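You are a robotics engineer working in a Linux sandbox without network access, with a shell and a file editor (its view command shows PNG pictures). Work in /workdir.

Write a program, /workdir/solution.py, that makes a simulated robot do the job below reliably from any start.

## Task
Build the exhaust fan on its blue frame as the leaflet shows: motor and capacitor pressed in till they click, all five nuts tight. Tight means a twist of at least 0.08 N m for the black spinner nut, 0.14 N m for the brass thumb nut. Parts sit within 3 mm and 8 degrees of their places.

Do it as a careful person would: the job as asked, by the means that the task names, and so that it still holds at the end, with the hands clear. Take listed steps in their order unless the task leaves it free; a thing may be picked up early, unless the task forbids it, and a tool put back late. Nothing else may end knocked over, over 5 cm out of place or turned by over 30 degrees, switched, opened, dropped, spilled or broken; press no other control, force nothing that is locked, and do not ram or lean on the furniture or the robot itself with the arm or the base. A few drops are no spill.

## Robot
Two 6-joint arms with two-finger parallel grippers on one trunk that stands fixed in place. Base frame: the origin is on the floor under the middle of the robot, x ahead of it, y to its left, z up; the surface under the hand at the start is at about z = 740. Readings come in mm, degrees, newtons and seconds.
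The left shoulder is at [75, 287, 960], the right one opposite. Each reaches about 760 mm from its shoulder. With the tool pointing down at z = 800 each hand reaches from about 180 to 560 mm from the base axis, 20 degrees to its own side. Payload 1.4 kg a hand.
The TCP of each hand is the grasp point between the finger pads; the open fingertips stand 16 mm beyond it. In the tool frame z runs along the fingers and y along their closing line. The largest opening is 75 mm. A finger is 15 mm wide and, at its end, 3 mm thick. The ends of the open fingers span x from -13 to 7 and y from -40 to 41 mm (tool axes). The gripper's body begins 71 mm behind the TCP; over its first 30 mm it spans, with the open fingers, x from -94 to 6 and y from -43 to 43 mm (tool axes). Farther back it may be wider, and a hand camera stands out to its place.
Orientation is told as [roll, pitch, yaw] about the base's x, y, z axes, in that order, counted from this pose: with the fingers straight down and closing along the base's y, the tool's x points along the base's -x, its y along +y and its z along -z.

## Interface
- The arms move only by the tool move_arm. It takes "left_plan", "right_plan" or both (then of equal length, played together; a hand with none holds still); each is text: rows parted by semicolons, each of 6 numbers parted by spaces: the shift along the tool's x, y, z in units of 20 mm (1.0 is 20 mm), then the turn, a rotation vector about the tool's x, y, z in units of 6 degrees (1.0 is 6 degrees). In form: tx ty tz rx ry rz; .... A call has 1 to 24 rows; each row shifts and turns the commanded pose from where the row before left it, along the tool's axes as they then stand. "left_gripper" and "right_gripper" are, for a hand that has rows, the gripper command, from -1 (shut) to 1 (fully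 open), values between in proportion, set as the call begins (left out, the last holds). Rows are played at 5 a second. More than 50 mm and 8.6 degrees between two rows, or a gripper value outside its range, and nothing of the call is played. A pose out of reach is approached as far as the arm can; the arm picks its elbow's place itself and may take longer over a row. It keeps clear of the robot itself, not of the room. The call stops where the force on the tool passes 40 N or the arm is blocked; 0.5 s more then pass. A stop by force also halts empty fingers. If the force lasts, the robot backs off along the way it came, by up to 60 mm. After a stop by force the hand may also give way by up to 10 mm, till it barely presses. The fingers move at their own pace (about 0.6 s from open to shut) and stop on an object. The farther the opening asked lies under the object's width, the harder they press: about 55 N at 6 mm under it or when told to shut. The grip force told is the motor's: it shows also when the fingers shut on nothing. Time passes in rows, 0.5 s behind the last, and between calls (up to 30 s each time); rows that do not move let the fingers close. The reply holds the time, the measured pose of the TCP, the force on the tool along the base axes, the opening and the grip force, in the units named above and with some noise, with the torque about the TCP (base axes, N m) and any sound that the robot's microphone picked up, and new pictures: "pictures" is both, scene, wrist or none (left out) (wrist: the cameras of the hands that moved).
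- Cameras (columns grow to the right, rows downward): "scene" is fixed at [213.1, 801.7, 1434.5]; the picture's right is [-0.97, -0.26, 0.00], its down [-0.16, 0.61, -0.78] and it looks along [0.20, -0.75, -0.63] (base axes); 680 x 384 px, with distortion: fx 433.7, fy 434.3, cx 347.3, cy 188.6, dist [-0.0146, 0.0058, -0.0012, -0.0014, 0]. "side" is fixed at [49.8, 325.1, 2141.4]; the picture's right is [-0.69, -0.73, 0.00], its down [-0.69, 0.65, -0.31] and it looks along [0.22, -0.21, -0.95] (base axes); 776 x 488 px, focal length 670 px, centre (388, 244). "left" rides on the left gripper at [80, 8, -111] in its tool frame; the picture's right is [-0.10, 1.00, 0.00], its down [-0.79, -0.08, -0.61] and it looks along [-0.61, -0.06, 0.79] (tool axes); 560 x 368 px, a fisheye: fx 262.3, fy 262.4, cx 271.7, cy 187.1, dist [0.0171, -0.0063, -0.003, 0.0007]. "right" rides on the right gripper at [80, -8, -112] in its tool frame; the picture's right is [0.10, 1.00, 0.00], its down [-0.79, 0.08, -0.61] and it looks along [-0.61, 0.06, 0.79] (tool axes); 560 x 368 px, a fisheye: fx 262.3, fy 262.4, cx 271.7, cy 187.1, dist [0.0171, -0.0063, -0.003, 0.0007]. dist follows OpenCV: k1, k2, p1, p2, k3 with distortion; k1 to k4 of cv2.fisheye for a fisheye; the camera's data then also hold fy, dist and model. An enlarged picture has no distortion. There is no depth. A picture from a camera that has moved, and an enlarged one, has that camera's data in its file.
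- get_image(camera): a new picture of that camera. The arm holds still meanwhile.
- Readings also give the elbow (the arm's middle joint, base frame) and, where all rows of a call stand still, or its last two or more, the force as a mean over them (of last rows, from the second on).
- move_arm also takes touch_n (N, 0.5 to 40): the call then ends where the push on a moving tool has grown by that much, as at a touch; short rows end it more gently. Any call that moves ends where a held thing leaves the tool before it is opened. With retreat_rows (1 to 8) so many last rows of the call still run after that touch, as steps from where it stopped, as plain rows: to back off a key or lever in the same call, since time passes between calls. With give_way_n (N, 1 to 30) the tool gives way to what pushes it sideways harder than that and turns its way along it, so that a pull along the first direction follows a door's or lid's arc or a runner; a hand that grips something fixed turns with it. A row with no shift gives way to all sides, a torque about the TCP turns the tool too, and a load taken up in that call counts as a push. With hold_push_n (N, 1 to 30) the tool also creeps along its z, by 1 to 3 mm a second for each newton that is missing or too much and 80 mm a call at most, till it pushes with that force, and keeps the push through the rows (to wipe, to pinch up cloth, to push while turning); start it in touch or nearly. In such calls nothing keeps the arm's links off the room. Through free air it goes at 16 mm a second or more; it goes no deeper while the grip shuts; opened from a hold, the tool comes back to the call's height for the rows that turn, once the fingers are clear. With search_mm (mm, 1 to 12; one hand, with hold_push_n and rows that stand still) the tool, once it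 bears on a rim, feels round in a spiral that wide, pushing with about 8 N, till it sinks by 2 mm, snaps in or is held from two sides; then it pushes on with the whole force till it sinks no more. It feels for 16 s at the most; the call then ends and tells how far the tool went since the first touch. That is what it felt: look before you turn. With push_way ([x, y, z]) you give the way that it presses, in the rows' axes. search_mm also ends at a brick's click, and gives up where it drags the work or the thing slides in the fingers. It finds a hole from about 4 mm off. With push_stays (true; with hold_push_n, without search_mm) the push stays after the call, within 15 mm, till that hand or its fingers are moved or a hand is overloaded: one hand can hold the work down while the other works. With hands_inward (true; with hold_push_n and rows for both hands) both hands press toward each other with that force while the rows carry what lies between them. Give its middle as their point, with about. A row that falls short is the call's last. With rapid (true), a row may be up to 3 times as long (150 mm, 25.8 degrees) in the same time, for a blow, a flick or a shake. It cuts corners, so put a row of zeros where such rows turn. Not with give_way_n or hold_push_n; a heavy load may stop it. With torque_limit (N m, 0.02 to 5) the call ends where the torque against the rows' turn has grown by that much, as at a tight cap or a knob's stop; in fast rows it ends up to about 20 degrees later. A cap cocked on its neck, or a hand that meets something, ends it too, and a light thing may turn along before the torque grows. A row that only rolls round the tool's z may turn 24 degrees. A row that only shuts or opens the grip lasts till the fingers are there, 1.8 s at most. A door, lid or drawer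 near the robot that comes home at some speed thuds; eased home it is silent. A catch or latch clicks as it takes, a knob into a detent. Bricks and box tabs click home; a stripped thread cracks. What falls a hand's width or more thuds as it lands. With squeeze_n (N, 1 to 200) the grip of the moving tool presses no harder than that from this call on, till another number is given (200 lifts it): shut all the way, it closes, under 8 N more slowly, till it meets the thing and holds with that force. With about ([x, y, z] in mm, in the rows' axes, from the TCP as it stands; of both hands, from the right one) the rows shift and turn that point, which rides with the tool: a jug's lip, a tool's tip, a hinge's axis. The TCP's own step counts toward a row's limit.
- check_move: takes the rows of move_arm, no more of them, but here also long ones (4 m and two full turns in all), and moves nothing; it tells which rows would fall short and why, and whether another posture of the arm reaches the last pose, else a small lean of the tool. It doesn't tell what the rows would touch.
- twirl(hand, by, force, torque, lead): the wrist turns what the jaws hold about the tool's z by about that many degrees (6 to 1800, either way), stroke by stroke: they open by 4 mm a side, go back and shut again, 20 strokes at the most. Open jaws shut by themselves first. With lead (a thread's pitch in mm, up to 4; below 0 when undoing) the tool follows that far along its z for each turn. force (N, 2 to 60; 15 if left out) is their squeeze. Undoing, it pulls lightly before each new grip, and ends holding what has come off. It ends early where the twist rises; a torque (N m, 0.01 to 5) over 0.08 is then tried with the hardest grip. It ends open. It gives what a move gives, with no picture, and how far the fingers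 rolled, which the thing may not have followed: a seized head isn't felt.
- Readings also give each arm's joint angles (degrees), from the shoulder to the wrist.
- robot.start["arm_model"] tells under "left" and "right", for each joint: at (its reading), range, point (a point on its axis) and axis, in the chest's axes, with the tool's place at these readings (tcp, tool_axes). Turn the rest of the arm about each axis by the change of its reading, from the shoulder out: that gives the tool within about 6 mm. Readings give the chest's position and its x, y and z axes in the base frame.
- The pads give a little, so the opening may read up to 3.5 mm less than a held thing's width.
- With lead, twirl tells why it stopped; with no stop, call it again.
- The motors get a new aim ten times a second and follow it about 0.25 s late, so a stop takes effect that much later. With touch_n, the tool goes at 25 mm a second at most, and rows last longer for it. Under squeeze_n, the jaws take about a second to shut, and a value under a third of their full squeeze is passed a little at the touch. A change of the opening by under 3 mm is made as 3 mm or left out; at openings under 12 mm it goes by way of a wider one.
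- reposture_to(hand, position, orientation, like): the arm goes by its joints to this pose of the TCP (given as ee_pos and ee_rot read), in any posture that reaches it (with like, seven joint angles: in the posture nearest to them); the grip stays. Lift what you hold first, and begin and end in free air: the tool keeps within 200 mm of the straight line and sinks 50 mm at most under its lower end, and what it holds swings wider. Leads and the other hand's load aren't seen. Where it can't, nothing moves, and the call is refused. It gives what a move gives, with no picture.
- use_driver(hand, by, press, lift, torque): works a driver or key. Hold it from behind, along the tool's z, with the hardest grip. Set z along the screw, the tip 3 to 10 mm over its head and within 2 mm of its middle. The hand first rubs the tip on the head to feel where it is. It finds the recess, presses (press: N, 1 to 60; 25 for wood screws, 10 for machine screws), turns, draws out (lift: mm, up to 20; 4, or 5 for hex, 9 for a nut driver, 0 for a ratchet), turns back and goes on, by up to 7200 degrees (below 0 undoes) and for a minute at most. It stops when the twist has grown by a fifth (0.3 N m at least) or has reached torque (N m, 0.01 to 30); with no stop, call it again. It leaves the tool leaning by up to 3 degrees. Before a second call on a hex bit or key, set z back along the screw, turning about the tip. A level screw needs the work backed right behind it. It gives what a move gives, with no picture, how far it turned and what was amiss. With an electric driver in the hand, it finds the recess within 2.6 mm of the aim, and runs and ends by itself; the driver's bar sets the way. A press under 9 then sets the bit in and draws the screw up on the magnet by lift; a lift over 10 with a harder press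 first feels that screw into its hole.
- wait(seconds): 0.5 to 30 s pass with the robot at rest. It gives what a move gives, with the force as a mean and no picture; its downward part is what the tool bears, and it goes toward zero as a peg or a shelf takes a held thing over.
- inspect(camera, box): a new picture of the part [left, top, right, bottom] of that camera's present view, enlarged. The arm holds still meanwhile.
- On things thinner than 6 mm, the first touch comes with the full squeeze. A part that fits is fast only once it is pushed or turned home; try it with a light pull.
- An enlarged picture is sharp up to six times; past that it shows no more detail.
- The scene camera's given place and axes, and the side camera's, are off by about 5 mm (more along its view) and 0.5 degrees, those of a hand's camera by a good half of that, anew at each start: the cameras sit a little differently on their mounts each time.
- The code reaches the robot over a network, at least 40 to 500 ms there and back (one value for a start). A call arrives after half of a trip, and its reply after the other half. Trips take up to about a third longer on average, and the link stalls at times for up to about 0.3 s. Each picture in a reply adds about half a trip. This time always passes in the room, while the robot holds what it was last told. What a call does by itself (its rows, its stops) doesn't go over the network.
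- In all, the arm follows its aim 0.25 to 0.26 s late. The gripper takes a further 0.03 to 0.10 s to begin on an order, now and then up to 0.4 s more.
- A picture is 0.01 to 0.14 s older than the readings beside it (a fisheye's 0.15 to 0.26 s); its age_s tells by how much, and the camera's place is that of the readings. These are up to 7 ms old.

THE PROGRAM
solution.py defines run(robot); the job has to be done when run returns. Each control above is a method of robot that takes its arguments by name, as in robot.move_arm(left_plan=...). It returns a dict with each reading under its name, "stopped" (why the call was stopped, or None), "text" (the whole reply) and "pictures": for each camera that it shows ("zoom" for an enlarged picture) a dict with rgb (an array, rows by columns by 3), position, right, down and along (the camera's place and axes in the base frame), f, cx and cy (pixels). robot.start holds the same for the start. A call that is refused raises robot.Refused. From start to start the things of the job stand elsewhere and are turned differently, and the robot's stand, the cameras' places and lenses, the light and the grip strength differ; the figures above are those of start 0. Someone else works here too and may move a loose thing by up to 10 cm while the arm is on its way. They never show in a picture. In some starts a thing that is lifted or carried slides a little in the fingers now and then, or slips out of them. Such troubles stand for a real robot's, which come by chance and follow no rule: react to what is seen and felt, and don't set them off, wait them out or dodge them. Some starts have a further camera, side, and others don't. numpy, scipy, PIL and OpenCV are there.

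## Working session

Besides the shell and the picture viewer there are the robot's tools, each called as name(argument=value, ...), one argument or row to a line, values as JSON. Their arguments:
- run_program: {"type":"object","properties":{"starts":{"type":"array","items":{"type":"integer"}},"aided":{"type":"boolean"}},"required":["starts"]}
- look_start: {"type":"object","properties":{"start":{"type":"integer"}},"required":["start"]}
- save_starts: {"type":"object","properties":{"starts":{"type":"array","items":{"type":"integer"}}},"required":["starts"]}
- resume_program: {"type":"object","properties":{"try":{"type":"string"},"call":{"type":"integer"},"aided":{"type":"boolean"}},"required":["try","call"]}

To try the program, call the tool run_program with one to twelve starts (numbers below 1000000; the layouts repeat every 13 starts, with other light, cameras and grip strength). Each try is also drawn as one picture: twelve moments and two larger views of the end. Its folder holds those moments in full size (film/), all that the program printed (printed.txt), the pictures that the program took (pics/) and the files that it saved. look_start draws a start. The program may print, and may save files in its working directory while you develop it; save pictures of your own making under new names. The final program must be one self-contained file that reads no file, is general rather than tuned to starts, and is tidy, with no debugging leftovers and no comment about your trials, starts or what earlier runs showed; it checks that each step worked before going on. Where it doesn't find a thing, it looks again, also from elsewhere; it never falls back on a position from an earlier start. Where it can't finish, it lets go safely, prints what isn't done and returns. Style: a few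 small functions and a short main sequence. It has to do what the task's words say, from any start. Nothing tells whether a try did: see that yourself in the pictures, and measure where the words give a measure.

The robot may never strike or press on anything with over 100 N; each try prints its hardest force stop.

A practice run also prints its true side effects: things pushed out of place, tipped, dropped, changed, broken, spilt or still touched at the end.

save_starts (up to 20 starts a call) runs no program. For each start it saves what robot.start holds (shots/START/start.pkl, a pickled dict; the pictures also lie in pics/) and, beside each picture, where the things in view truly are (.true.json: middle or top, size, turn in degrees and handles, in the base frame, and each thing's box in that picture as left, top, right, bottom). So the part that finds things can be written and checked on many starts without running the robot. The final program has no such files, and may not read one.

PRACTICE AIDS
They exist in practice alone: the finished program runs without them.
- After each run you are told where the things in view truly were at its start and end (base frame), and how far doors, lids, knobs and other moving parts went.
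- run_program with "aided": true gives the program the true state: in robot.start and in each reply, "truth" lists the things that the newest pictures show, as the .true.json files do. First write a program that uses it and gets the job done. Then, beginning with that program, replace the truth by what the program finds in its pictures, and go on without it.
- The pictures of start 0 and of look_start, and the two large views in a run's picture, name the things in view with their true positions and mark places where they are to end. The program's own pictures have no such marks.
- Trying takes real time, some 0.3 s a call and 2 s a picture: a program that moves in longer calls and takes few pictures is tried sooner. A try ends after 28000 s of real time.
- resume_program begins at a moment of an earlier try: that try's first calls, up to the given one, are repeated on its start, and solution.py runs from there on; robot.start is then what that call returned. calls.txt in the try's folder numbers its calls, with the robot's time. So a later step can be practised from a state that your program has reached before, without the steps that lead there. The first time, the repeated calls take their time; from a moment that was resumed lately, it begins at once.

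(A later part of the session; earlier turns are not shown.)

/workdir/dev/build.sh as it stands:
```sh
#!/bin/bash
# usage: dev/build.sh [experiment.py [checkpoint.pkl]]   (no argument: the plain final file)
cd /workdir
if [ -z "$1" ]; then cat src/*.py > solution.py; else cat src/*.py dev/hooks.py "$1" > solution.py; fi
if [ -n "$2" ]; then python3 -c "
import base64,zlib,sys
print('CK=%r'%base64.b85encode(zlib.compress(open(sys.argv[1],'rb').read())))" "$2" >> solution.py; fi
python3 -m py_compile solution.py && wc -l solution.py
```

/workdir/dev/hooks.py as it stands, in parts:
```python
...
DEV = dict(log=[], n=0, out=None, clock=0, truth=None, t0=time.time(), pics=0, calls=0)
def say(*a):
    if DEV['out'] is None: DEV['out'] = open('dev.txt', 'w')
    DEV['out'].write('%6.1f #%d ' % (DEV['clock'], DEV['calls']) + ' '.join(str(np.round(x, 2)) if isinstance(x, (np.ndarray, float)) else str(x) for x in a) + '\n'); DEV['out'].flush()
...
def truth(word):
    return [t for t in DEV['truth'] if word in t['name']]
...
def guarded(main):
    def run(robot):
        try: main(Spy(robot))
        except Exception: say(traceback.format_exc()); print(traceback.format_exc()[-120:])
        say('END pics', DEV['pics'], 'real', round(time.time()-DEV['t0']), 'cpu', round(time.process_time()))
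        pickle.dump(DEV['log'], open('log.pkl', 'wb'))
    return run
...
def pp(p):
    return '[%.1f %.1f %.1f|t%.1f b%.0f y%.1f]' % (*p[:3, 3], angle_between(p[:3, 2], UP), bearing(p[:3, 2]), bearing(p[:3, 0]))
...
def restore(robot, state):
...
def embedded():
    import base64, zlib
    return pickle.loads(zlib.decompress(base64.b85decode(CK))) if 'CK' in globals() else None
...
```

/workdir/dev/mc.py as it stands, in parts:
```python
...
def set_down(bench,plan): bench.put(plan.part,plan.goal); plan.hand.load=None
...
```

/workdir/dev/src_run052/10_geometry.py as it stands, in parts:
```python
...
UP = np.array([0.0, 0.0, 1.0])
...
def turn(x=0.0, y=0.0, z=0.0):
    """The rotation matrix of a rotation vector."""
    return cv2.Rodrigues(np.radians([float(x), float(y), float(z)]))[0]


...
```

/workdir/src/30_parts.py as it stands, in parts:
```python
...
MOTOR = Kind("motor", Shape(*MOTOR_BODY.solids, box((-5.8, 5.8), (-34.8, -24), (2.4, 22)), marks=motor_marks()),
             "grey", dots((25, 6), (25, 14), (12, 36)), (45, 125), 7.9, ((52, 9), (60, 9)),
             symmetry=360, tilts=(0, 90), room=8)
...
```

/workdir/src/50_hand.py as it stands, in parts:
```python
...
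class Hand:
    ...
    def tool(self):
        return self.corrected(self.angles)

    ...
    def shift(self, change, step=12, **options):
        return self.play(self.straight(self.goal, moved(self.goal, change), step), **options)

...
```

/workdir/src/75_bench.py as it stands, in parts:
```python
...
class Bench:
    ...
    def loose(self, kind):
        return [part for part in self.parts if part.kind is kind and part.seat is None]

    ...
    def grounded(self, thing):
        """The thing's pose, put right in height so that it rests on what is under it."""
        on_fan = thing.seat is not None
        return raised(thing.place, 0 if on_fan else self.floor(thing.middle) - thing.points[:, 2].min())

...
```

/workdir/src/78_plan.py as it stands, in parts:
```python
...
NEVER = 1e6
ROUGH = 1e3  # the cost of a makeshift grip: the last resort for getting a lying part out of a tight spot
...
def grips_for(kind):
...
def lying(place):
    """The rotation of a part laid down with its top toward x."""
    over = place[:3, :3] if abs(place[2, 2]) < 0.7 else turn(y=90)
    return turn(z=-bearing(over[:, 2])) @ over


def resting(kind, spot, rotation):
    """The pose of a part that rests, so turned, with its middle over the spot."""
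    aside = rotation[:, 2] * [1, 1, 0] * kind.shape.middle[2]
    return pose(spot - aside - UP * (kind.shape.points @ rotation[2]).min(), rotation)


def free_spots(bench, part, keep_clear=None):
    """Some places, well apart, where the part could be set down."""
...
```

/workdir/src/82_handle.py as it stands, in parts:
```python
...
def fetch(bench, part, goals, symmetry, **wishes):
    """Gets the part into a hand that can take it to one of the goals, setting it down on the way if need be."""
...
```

resume_program(
  try="052_start838528",
  call=91,
  aided=true,
)

```text
start 838528: the program ran to its end; ended at 516 s after 177 calls; force stops 0; side effects: none; picture: runs/058_start838528/film.png
truly, at the start (base frame, mm): blue exhaust fan frame middle [584.0, 14.0, 791.0], turned -168.0 degrees; yellow shaft collar middle [409.0, -356.0, 746.0], turned 64.0 degrees; small red rotor middle [394.0, 12.0, 755.0], turned 35.0 degrees; cream duct ring middle [386.0, 310.0, 756.0], turned -50.0 degrees; small black guard middle [682.0, 248.0, 759.0], turned -101.0 degrees; long spacer middle [468.0, -135.0, 786.0], turned 90.0 degrees; long spacer middle [468.0, -185.0, 786.0], turned 90.0 degrees; long spacer middle [468.0, -235.0, 786.0], turned 90.0 degrees; long spacer middle [468.0, -285.0, 786.0], turned 90.0 degrees; small grey motor middle [673.0, -393.0, 762.0], turned -91.0 degrees; small round capacitor middle [541.0, -269.0, 750.0], turned 81.0 degrees; black spinner nut middle [375.0, -202.0, 757.0], turned 94.0 degrees; brass thumb nut middle [473.0, 140.0, 747.0], turned -92.0 degrees; brass thumb nut middle [659.0, -131.0, 747.0], turned -158.0 degrees; brass thumb nut middle [549.0, -349.0, 747.0], turned -168.0 degrees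; brass thumb nut middle [370.0, -148.0, 755.0], turned 130.0 degrees
truly, at the end (base frame, mm): blue exhaust fan frame middle [584.0, 14.0, 791.0], turned -168.0 degrees; yellow shaft collar middle [409.0, -356.0, 746.0], turned 64.0 degrees; small red rotor middle [392.0, 5.0, 755.0], turned 12.0 degrees; cream duct ring middle [386.0, 310.0, 756.0], turned -50.0 degrees; small black guard middle [682.0, 248.0, 759.0], turned -101.0 degrees; long spacer middle [468.0, -135.0, 786.0], turned 90.0 degrees; long spacer middle [468.0, -185.0, 786.0], turned 90.0 degrees; long spacer middle [468.0, -235.0, 786.0], turned 90.0 degrees; long spacer middle [468.0, -285.0, 786.0], turned 90.0 degrees; small grey motor middle [387.0, 132.0, 786.0], turned 66.0 degrees; small round capacitor middle [541.0, -269.0, 750.0], turned 81.0 degrees; black spinner nut middle [375.0, -202.0, 757.0], turned 94.0 degrees; brass thumb nut middle [473.0, 140.0, 747.0], turned -92.0 degrees; brass thumb nut middle [659.0, -131.0, 747.0], turned -158.0 degrees; brass thumb nut middle [549.0, -349.0, 747.0], turned -168.0 degrees; brass thumb nut middle [370.0, -148.0, 755.0], turned 130.0 degrees
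```

```bash
cd /workdir && cut -c1-200 runs/058_start838528/dev.txt | grep -v "sink\|examine\|credence\|frame share"
```

```text
   0.0 #91 MOTOR [711.3 -405.2 764.9|t90.1 b178 y-92.5]
   0.0 #91 PLAN motor right final [711.3 -405.2 764.9|t90.1 b178 y-92.5] -> [390.0 174.0 764.9|t90.1 b-90 y-0.1] w 7.9 lean 35 -> 35 j [-11.  66.  54.  24.  10.  -4.] [ 47.  54.  76.  23.  27. -35.]
 192.6 #108   picked motor width 7.6 force [-0.4  0.1 -7.8] held [-43.47   0.    36.65] nominal [-42.6    0.    37.13]
 201.7 #112   load share 0.74 held [-39.5    0.02  40.94] [-13.22 -48.59  27.93] width 7.4
 218.5 #122   SET DOWN motor [391.2 178.3 765.8|t90.2 b-90 y-0.3] off [ 1.2  4.3  0.9  0.1  0.7 -0. ]
 218.5 #122 PLAN motor left via [391.2 178.3 765.8|t90.2 b-90 y-0.3] -> [367.0 88.2 764.9|t90.2 b60 y149.8] w 7.9 lean 21 -> 21 j [-39.  50.  89.  53.  17.  45.] [-10.  48.  92.  54. -19. -73.]
 255.7 #138   picked motor width 7.6 force [ 0.1 -0.7 -7.4] held [48.92  0.   26.11] nominal [48.86  0.   25.09]
 265.1 #142   load share 0.74 held [49.03  0.24 25.66] [ -82.93   29.87 -118.23] width 7.4
 277.8 #152   SET DOWN motor [367.6 85.9 764.3|t90.7 b60 y148.7] off [ 0.6 -2.2 -0.6 -0.3  0.7 -0.2]
 277.8 #152 PLAN motor right final [367.6 85.9 764.3|t90.7 b60 y148.7] -> [634.0 -400.0 764.9|t90.2 b0 y89.8] w 50.0 lean 39 -> 40 j [ 52.  44. 101.  -6.   4.  -7.] [-9. 61. 67. 10.  5. -9.]
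 332.6 #172   picked motor width 49.2 force [-0.4  0.9 -8.5] held [ 20.04   0.   -12.  ] nominal [ 18.39   0.   -12.13]
 334.9 #173 STOPPED move_arm stopped in row 4 (right hand): the held thing left the tool; the commanded pose is now the measured one
 334.9 #173 TROUBLE the right arm was stopped on its way: stopped in row 4 (right hand): the held thing left the tool; the commanded pose is now the measured one ['_run_module_as_main', '_run_code', '
 334.9 #173   -> the right arm was stopped on its way: stopped in row 4 (right hand): the held thing left the tool; the commanded pose is now the measured one [([488.0, 68.0, 762.0], 150.0, 90)]
 445.9 #229 FOUND [465.0 25.3 765.1|t90.1 b58 y148.2] graspable True
 445.9 #229 PLAN motor left final [465.0 25.3 765.1|t90.1 b58 y148.2] -> [386.0 124.0 740.0|t0.0 b0 y60.0] w 7.9 lean 39 -> 55 j [-10.  65.  67.  49. -40. -66.] [-41.  21. 144. -24.  39. -38.]
 482.6 #250   picked motor width 7.6 force [ 0.4 -0.4 -6.7] held [43.2   0.   36.99] nominal [42.6   0.   37.13]
 490.7 #254   load share 0.67 held [39.83  0.1  40.75] [-21.68  46.66 -46.65] width 7.6
 508.3 #266   SET DOWN motor [390.3 124.7 738.6|t0.4 b-79 y64.6] off [ 4.3  0.7 -1.4  0.4  0.1  4.6]
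 508.3 #266 RESULT None [390.3 124.7 738.6|t0.4 b-79 y64.6] [([387.0, 132.0, 786.0], 66.0, 0)]
 516.1 #268 END pics 46 real 326 cpu 121
```

```bash
cd /workdir && grep TROUBLE runs/052_start838528/dev.txt | cut -c1-150; python3 - <<'E'
import pickle
for run,rng in (('058',range(76,84)),('056',range(82,92))):
  L=pickle.load(open('/workdir/runs/%s_start838528/log.pkl'%run,'rb'))
  for k in rng:
    n,a,r,p=L[k]
    if 'right_ee_pos' in r: print(run,k+1,n,r['clock'],r['right_ee_pos'],r['right_ee_rot'],r['right_width'],r['right_grasp_force'],r.get('heard'),[(t['centre'],t['yaw'],t['tilt']) for t in r.get('truth') or [] if 'motor' in t['name']])
E
grep -h "TROUBLE" runs/049_*/dev.txt runs/052_*/dev.txt | grep -i "slip\|left the tool\|swung" | cut -c1-170
```

```text
 160.5 #91 TROUBLE there is no room to work on the frame ['whole', 'run', 'persevere', 'persevere', 'bring_frame', 'choose_site']
058 77 move_arm 327.2 [371.7, 116.8, 774.9] [-1.8, -42.4, 62.1] 66.2 0.0 None [([382.0, 136.0, 762.0], 152.0, 90)]
058 78 move_arm 328.2 [371.4, 116.6, 774.5] [-1.8, -42.5, 62.1] 66.2 0.0 None [([382.0, 136.0, 762.0], 152.0, 90)]
058 79 move_arm 329.8 [371.7, 116.8, 774.4] [-1.5, -42.4, 61.9] 49.2 52.9 None [([382.0, 136.0, 762.0], 152.0, 90)]
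058 80 move_arm 330.7 [371.7, 116.8, 774.4] [-1.5, -42.4, 61.9] 49.2 53.0 None [([382.0, 136.0, 762.0], 152.0, 90)]
058 81 move_arm 332.6 [369.1, 112.4, 804.8] [-1.1, -41.0, 61.6] 49.2 52.3 None [([379.0, 131.0, 789.0], 149.0, 92)]
058 82 move_arm 334.9 [367.8, 112.7, 877.9] [-1.2, -41.1, 61.9] 0.0 38.6 None [([488.0, 68.0, 762.0], 150.0, 90)]
058 83 wait 336.1 [367.8, 112.7, 877.9] [-1.2, -41.1, 61.9] 0.0 38.3 None [([488.0, 68.0, 762.0], 150.0, 90)]
058 84 wait 337.4 [367.8, 112.8, 877.9] [-1.3, -41.1, 61.9] 0.0 38.6 None [([488.0, 68.0, 762.0], 150.0, 90)]
056 83 move_arm 329.4 [365.7, 111.3, 777.7] [-3.2, -42.4, 63.3] 66.2 0.1 None [([381.0, 137.0, 762.0], 152.0, 90)]
056 84 move_arm 331.0 [367.6, 113.3, 779.7] [-3.0, -43.0, 63.0] 48.8 52.8 None [([383.0, 138.0, 762.0], 151.0, 91)]
056 85 move_arm 331.9 [367.6, 113.4, 779.7] [-3.0, -43.0, 63.0] 48.8 53.0 None [([383.0, 138.0, 762.0], 151.0, 91)]
056 86 move_arm 333.9 [363.0, 106.0, 807.8] [-2.7, -40.9, 62.7] 48.8 53.4 None [([377.0, 129.0, 786.0], 147.0, 94)]
056 87 move_arm 339.5 [645.6, -324.5, 921.3] [-2.7, -40.5, 8.1] 48.8 52.9 None [([674.0, -317.0, 902.0], 93.0, 94)]
056 88 move_arm 342.3 [645.7, -387.5, 809.9] [-2.2, -39.5, 1.9] 48.8 52.6 None [([673.0, -382.0, 790.0], 85.0, 95)]
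056 89 wait 343.5 [645.7, -387.2, 809.8] [-2.2, -39.5, 2.0] 48.8 52.2 None [([673.0, -382.0, 790.0], 85.0, 95)]
056 91 move_arm 346.2 [650.0, -390.2, 795.2] [-2.4, -40.7, 1.9] 48.8 52.7 None [([678.0, -383.0, 776.0], 87.0, 93)]
056 92 move_arm 347.1 [654.0, -390.8, 790.1] [-2.6, -41.8, 2.0] 48.8 52.9 None [([683.0, -383.0, 772.0], 89.0, 92)]
 560.3 #302 TROUBLE the right arm was stopped on its way: stopped in row 7 (right hand): the held thing left the tool; the commanded pose is now the measured one ['persev
2028.1 #1177 TROUBLE the thumb nut has slipped out of the fingers ['persevere', 'install', 'put_in', 'fetch', 'pick', 'check_load']
1303.0 #711 TROUBLE the spinner nut has slipped out of the fingers ['run', 'persevere', 'persevere', 'install', 'make_fast', 'screw_down', 'check_load']
 796.5 #486 TROUBLE the rotor has slipped out of the fingers ['persevere', 'install', 'put_in', 'fetch', 'pick', 'check_load']
1148.6 #681 TROUBLE the spacer has swung in the fingers ['run', 'persevere', 'persevere', 'install', 'put_in', 'insert', 'sight_work']
 562.6 #289 TROUBLE the right arm was stopped on its way: stopped in row 7 (right hand): the held thing left the tool; the commanded pose is now the measured one ['persev
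 690.3 #380 TROUBLE the motor has swung in the fingers ['run', 'persevere', 'persevere', 'install', 'put_in', 'insert', 'sight_work']
 696.3 #391 TROUBLE the right arm was stopped on its way: stopped in row 24 (right hand): the held thing left the tool; the commanded pose is now the measured one ['perse
 559.5 #299 TROUBLE the left arm was stopped on its way: stopped in row 4 (left hand): the held thing left the tool; the commanded pose is now the measured one ['run', 'p
 311.2 #204 TROUBLE the frame has slipped out of the fingers ['persevere', 'persevere', 'bring_frame', 'fetch', 'pick', 'check_load']
 736.7 #447 TROUBLE the left arm was stopped on its way: stopped in row 4 (left hand): the held thing left the tool; the commanded pose is now the measured one ['run', 'p
```

```bash
cd /workdir && ls runs/052_start999192/ck_*_j2.pkl && grep -c TROUBLE runs/052_start999192/dev.txt; grep -m1 -A17 "PARTS" runs/052_start999192/dev.txt | grep motor; cat > exp/e16.py <<'E'
def tr(word): return [(t['centre'], t['yaw'], t['tilt']) for t in (truth(word) if DEV['truth'] else [])]
_costs = grip_costs
def grip_costs(hand, kind, place, reliefs, rise=40, rough=False):
    c = _costs(hand, kind, place, reliefs, rise, rough); g = grips_for(kind)
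    if DEV.get('force'):
        down = (place @ g.tools)[..., 2]; lean = np.degrees(np.arccos(np.clip(-down[..., 2], -1, 1)))
        c = np.where(g.costs >= ROUGH, c + abs(lean - 40) + 30 * (down[..., :3] @ place[:3, 2] < 0), NEVER)
    return c
def main(robot):
    bench = restore(robot, embedded()); bench.mishaps = 2
    motor = bench.loose(MOTOR)[0]; say('MOTOR', pp(motor.place))
    set_down(bench, fetch(bench, motor, [resting(MOTOR, s, turn(z=y) @ lying(motor.place)) for s in free_spots(bench, motor) if s[0] > 440 for y in (0, 30, -30)], 360))
    DEV['force'] = 1
    for k in range(4):
        plan = fetch(bench, motor, [bench.grounded(motor)], 360); hand = plan.hand
        for j in range(4):
            for way in (1, -1):
                stopped = hand.shift(way * 100 * UP, 25); t = tr('motor')
                say('LIFT', k, j, way, hand.opening, t and (np.array(t[0][0]) - hand.tool[:3, 3]).round(1), t and t[0][1:])
                if stopped: return
        try: set_down(bench, plan)
        except Trouble: pass
run = guarded(main)
E
dev/build.sh exp/e16.py runs/052_start999192/ck_*_j2.pkl
```

```text
runs/052_start999192/ck_125_j2.pkl
2
      motor [513.5 -202.0 764.9|t90.0 b63 y152.8] 
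2468 solution.py
```

resume_program(
  try="052_start999192",
  call=125,
  aided=true,
)

```text
start 999192: the program ran to its end; ended at 452 s after 163 calls; force stops 0; side effects: none; picture: runs/059_start999192/film.png
truly, at the start (base frame, mm): blue exhaust fan frame middle [528.0, 42.0, 791.0], turned -86.0 degrees; yellow shaft collar middle [305.0, -217.0, 754.0], turned 20.0 degrees; small red rotor middle [330.0, 35.0, 755.0], turned 18.0 degrees; cream duct ring middle [374.0, 242.0, 756.0], turned -103.0 degrees; small black guard middle [580.0, 295.0, 759.0], turned 19.0 degrees; long spacer middle [418.0, -135.0, 786.0], turned 90.0 degrees; long spacer middle [418.0, -185.0, 786.0], turned 90.0 degrees; long spacer middle [418.0, -235.0, 786.0], turned 90.0 degrees; long spacer middle [418.0, -285.0, 786.0], turned 90.0 degrees; small grey motor middle [522.0, -166.0, 762.0], turned 152.0 degrees; small round capacitor middle [295.0, -69.0, 750.0], turned 4.0 degrees; black spinner nut middle [547.0, -278.0, 749.0], turned -174.0 degrees; brass thumb nut middle [346.0, -237.0, 755.0], turned 76.0 degrees; brass thumb nut middle [597.0, -76.0, 747.0], turned -142.0 degrees; brass thumb nut middle [722.0, -220.0, 747.0], turned 177.0 degrees; brass thumb nut middle [321.0, -365.0, 747.0], turned 51.0 degrees
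truly, at the end (base frame, mm): blue exhaust fan frame middle [528.0, 42.0, 791.0], turned -86.0 degrees; yellow shaft collar middle [305.0, -217.0, 754.0], turned 20.0 degrees; small red rotor middle [330.0, 35.0, 755.0], turned 18.0 degrees; cream duct ring middle [374.0, 242.0, 756.0], turned -103.0 degrees; small black guard middle [580.0, 295.0, 759.0], turned 19.0 degrees; long spacer middle [418.0, -135.0, 786.0], turned 90.0 degrees; long spacer middle [418.0, -185.0, 786.0], turned 90.0 degrees; long spacer middle [418.0, -235.0, 786.0], turned 90.0 degrees; long spacer middle [418.0, -285.0, 786.0], turned 90.0 degrees; small grey motor middle [539.0, -177.0, 762.0], turned 120.0 degrees; small round capacitor middle [295.0, -69.0, 750.0], turned 4.0 degrees; black spinner nut middle [547.0, -278.0, 749.0], turned -174.0 degrees; brass thumb nut middle [346.0, -237.0, 755.0], turned 76.0 degrees; brass thumb nut middle [597.0, -76.0, 747.0], turned -142.0 degrees; brass thumb nut middle [722.0, -220.0, 747.0], turned 177.0 degrees; brass thumb nut middle [321.0, -365.0, 747.0], turned 51.0 degrees
```

```bash
cd /workdir && cut -c1-170 runs/059_start999192/dev.txt | grep -v "sink\|examine\|credence\|frame share"; grep TROUBLE runs/052_start999192/dev.txt | cut -c1-120
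```

```text
   0.0 #125 MOTOR [513.5 -202.0 764.9|t90.0 b63 y152.8]
   0.0 #125 PLAN motor right final [513.5 -202.0 764.9|t90.0 b63 y152.8] -> [508.2 -201.0 764.9|t90.0 b30 y120.0] w 7.9 lean 15 -> 15 j [ 16.  56.  70.  44.  11. -42.] [ 
 228.3 #141   picked motor width 7.5 force [ 0.2  0.6 -8.2] held [51.14  0.   -6.03] nominal [50.23  0.   -6.16]
 233.4 #144   load share 0.71 held [51.18  0.15 -6.38] [-125.71   33.76  -96.03] width 7.5
 243.5 #153   SET DOWN motor [510.0 -200.0 764.6|t90.0 b30 y120.0] off [ 1.8  1.  -0.2 -0.8 -0.4  0.1]
 243.5 #153 PLAN motor right final [510.0 -200.0 764.6|t90.0 b30 y120.0] -> [510.0 -200.0 764.9|t90.0 b30 y120.0] w 50.0 lean 21 -> 21 j [  6.  60.  63.  51.  22. -16.] [
 268.9 #168   picked motor width 49.1 force [11.7  0.  -4.6] held [24.01 -0.   -3.63] nominal [23.18 -0.   -2.91]
 270.7 #169 LIFT 0 0 1 49.1 [ 8.6 11.2 -5.3] (120.0, 90)
 272.6 #170 LIFT 0 0 -1 49.1 [ 6.5 11.2 -4. ] (119.0, 90)
 274.4 #171 LIFT 0 1 1 49.1 [ 9.5 10.9 -5.9] (120.0, 90)
 276.2 #172 LIFT 0 1 -1 49.1 [ 7.4  9.9 -4. ] (119.0, 90)
 278.0 #173 LIFT 0 2 1 49.1 [ 8.2 11.2 -5. ] (121.0, 89)
 279.8 #174 LIFT 0 2 -1 49.1 [ 6.7 11.1 -4.4] (119.0, 90)
 281.6 #175 LIFT 0 3 1 49.1 [ 8.2 11.2 -6.1] (120.0, 90)
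 283.4 #176 LIFT 0 3 -1 49.1 [ 7.3 10.6 -3.8] (119.0, 91)
 287.7 #179   load share 0.70 held [23.89  0.11 -4.07] [-111.75   52.11  -85.58] width 49.1
 298.9 #188 TROUBLE the motor may not lie the way it was put ['_run_module_as_main', '_run_code', '<module>', 'run', 'main', 'set_down']
 298.9 #188 PLAN motor right final [510.0 -200.0 764.9|t90.0 b30 y120.0] -> [510.0 -200.0 764.9|t90.0 b30 y120.0] w 50.0 lean 21 -> 21 j [  6.  60.  63.  51.  22. -16.] [
 321.4 #203   picked motor width 49.1 force [ 0.2  1.2 -5.7] held [23.7  -0.   -3.02] nominal [23.18 -0.   -2.91]
 323.2 #204 LIFT 1 0 1 49.1 [ 8.9 11.1 -7. ] (120.0, 90)
 325.0 #205 LIFT 1 0 -1 49.1 [ 7.4 10.1 -5.6] (119.0, 90)
 326.8 #206 LIFT 1 1 1 49.1 [ 9.3  9.7 -6.3] (120.0, 90)
 328.6 #207 LIFT 1 1 -1 49.1 [ 7.7  9.5 -4.7] (118.0, 91)
 330.4 #208 LIFT 1 2 1 49.1 [10.1  8.9 -7.2] (120.0, 90)
 332.2 #209 LIFT 1 2 -1 49.1 [ 7.7 10.3 -5.2] (118.0, 91)
 334.1 #210 LIFT 1 3 1 49.1 [ 9.  10.3 -6.7] (120.0, 90)
 335.9 #211 LIFT 1 3 -1 49.1 [ 7.1 10.2 -5.7] (119.0, 90)
 340.2 #214   load share 0.68 held [23.57  0.02 -3.21] [-111.77   52.26  -85.72] width 49.1
 350.3 #222 TROUBLE the motor may not lie the way it was put ['_run_module_as_main', '_run_code', '<module>', 'run', 'main', 'set_down']
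 350.3 #222 PLAN motor right final [510.0 -200.0 764.9|t90.0 b30 y120.0] -> [510.0 -200.0 764.9|t90.0 b30 y120.0] w 50.0 lean 21 -> 21 j [  6.  60.  63.  51.  22. -16.] [
 372.8 #236   picked motor width 49.3 force [ 0.4 -0.5 -6.1] held [23.14 -0.   -1.54] nominal [23.18 -0.   -2.91]
 374.8 #237 LIFT 2 0 1 49.3 [ 8.8 11.4 -8.9] (119.0, 90)
 376.6 #238 LIFT 2 0 -1 49.3 [ 6.3 11.4 -6.5] (119.0, 90)
 378.4 #239 LIFT 2 1 1 49.3 [ 9.1 10.5 -8.4] (121.0, 89)
 380.2 #240 LIFT 2 1 -1 49.3 [ 7.1 10.4 -6.3] (119.0, 90)
 382.2 #241 LIFT 2 2 1 49.3 [ 8.4 10.5 -7.7] (120.0, 90)
 384.1 #242 LIFT 2 2 -1 49.3 [ 7.1 10.1 -6.3] (120.0, 90)
 385.9 #243 LIFT 2 3 1 49.3 [ 8.7 10.4 -7.8] (120.0, 89)
 387.8 #244 LIFT 2 3 -1 49.3 [ 7.  10.  -6.7] (119.0, 90)
 392.1 #247   load share 0.72 held [24.54  0.19 -2.02] [-112.07   51.84  -85.72] width 49.3
 402.1 #255 TROUBLE the motor may not lie the way it was put ['_run_module_as_main', '_run_code', '<module>', 'run', 'main', 'set_down']
 402.1 #255 PLAN motor right final [510.0 -200.0 764.9|t90.0 b30 y120.0] -> [510.0 -200.0 764.9|t90.0 b30 y120.0] w 50.0 lean 21 -> 21 j [  6.  60.  63.  51.  22. -16.] [
 423.6 #269   picked motor width 49.4 force [ 0.6 -0.4 -6.7] held [22.86 -0.   -3.1 ] nominal [23.18 -0.   -2.91]
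 425.4 #270 LIFT 3 0 1 49.4 [ 8.  10.4 -6.5] (120.0, 90)
 427.2 #271 LIFT 3 0 -1 49.4 [ 7.5 10.  -4.9] (119.0, 90)
 429.0 #272 LIFT 3 1 1 49.4 [ 7.9  9.8 -6.7] (120.0, 90)
 430.8 #273 LIFT 3 1 -1 49.4 [ 7.1  9.6 -5. ] (119.0, 90)
 432.6 #274 LIFT 3 2 1 49.4 [ 7.8  9.6 -6.7] (120.0, 90)
 434.5 #275 LIFT 3 2 -1 49.4 [ 7.1  9.5 -5.2] (119.0, 91)
 436.3 #276 LIFT 3 3 1 49.4 [ 8.6  9.4 -6.3] (120.0, 90)
 438.1 #277 LIFT 3 3 -1 49.4 [ 6.8  9.7 -5.4] (119.0, 90)
 442.4 #280   load share 0.70 held [23.95  0.1  -3.4 ] [-112.07   51.95  -85.73] width 49.4
 452.0 #288 TROUBLE the motor may not lie the way it was put ['_run_module_as_main', '_run_code', '<module>', 'run', 'main', 'set_down']
 452.0 #288 END pics 16 real 272 cpu 43
 311.2 #204 TROUBLE the frame has slipped out of the fingers ['persevere', 'persevere', 'bring_frame', 'fetch', 'pick', 
 736.7 #447 TROUBLE the left arm was stopped on its way: stopped in row 4 (left hand): the held thing left the tool; the
```

```bash
cd /workdir && dev/build.sh && awk 'length>120{print FILENAME": "FNR}' src/*.py; python3 -m pyflakes solution.py 2>&1 | head; grep -n "print\|open(\|DEV\|say(" solution.py; sed -n 1,30p src/10_geometry.py; sed -n '/^def grip_styles/,/^def gaps/p' src/78_plan.py; python3 - <<'E'
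import re,ast
s=open('/workdir/solution.py').read(); t=ast.parse(s)
names=[n.name for n in ast.walk(t) if isinstance(n,(ast.FunctionDef,ast.ClassDef))]+[x.id for n in t.body if isinstance(n,ast.Assign) for y in n.targets for x in ast.walk(y) if isinstance(x,ast.Name)]
print('unused',[n for n in names if len(re.findall(r'\b%s\b'%n,s))<2])
E
python3 -c "
import random; random.seed(60); r=[]
for m in (4,2,11,12,0,1,3,5,6,7,8,10):
    r.append(random.randrange(1000,76000)*13+m)
print(r)"; ls runs | sed 's/.*start//' | sort -un | tr '\n' ' '
```

```text
2290 solution.py
python3.13: No module named pyflakes
688:    """Above zero if the capacitor's label is at the end where the pose has it; its print says more than its rims."""
697:    printed = (light < 0.6).filled(False).sum(1) * (abs(abs(heights - 20) - 6) < 5.5)
698:    if printed.sum() >= 20:
699:        return 8 * printed @ np.sign(heights - 20) / (printed.sum() + 40)
2284:            print("Stopped, because %s. Not done: %s." % (trouble, ", ".join(name for name, _ in JOBS[k:])))
2287:        print("The fan is built.")
"""Builds the exhaust fan on its blue frame. Lengths are in mm, angles in degrees, poses are 4 x 4."""
import itertools
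from contextlib import suppress
from copy import copy
from dataclasses import dataclass, replace
from functools import cache, cached_property, partial

import cv2
import numpy as np
from scipy.ndimage import binary_fill_holes
from scipy.optimize import least_squares
from scipy.spatial import ConvexHull

# ---------------------------------------------------------------- poses and arm kinematics

TABLE = 740.0
UP = np.array([0.0, 0.0, 1.0])
FINGERS_DOWN = np.diag([-1.0, 1.0, -1.0])
SHOULDER = {"left": np.array([60.0, 300.0, 960.0]), "right": np.array([60.0, -300.0, 960.0])}
UPPER_ARM, FOREARM, WRIST_LINK, WRIST_TO_TCP = 264.0, (245.0, 0.0, 60.0), 74.03, (44.0, 0.0, 166.3)
JOINT_LOW = np.array([-140, -85, 30, -85, -85, -115])
JOINT_HIGH = np.array([140, 115, 172, 85, 85, 115])


class Trouble(Exception):
    """A step did not work out."""


class OutOfReach(Trouble):
    """The arm did not follow its rows."""
def grip_styles(kind):
    """For each way to hold a kind of part: the tool's pose in the part's axes, the width and the cost."""
    def pinch(z, overreach, lean, skew=0):
        return pose((0, kind.pinch_aside, z), turn(x=skew) @ tool_axes(0, lean)) @ pose((0, 0, overreach - FINGERTIP))

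    most, length = 150 if len(kind.tilts) > 1 else 50, 2 * kind.shape.middle[2]
    for (rank, (z, overreach)), lean in itertools.product(enumerate(kind.pinches), range(-most, most + 1, 5)):
        yield pinch(z, overreach, lean), kind.width, rank + abs(lean) / 25
    if 90 in kind.tilts and length < 60:
        for skew in (90, -90):
            yield pinch(length / 2, 5, 0, skew), length, 6
        for skew, overreach, lean in itertools.product((-50, -25, 25, 50), (7, 4), range(-150, 151, 15)):
            width = np.ptp(kind.shape.points @ turn(x=skew)[:, 1])
            yield pinch(length / 2, overreach, lean, skew), width, ROUGH + abs(skew) / 5 + 7 - overreach
    if kind is MOTOR:  # by its body, where the shaft is out of reach
        for overreach, lean in itertools.product((13, 7), range(-150, 151, 5)):
            yield pinch(24, overreach, lean), 50, ROUGH + 13 - overreach


@cache
def grips_for(kind):
    poses, widths, costs = (np.array(column, float) for column in zip(*grip_styles(kind)))
    tools = np.array([[spun(spin) @ tool for spin in SPINS] for tool in poses])
    costs = np.repeat(costs[:, None], len(SPINS), 1)
    period = kind.symmetry // 10 or 1
    for row, width in enumerate(widths):
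        fingers = finger_points(opening_for(kind, width))
        away = [kind.shape.distance(spread(tools[row, :period], points).reshape(-1, 3)).reshape(period, -1).min(1)
                for points in (fingers[fingers[:, 2] > -5], fingers[fingers[:, 2] <= -5], BODY_POINTS)]
        clear = (away[0] > 1) & (away[1] > 3) & (away[2] > 9)
        costs[row] += np.tile(np.where(clear, 0, NEVER), len(SPINS) // period)
    if kind.pinch_aside:
        costs[:, SPINS % 90 != 0] = NEVER
    return Grips(tools, widths, costs)


def gaps(tools, points, reliefs):
unused ['run']
[537476, 495926, 275650, 465607, 404300, 836863, 809110, 579597, 83154, 170086, 329012, 275480]
0 1 2 3 4 5 6 7 8 10 11 12 15 17 18 20 22 24 1001 1301 2004 2746 3010 3995 4009 5003 5219 6013 6807 8030 9357 10555 89356 90361 92412 97636 126958 158151 158245 201295 215273 274245 275999 323007 395351 397582 426168 466531 483166 538486 553794 564217 575385 599717 604576 633387 687681 717134 751405 787992 819251 819414 838528 852843 860781 884200 999192 
```

```bash
cd /workdir && cp solution.py dev/solution_run060.py && rm -rf dev/src_run060 && cp -r src dev/src_run060
```

```text
(no output)
```

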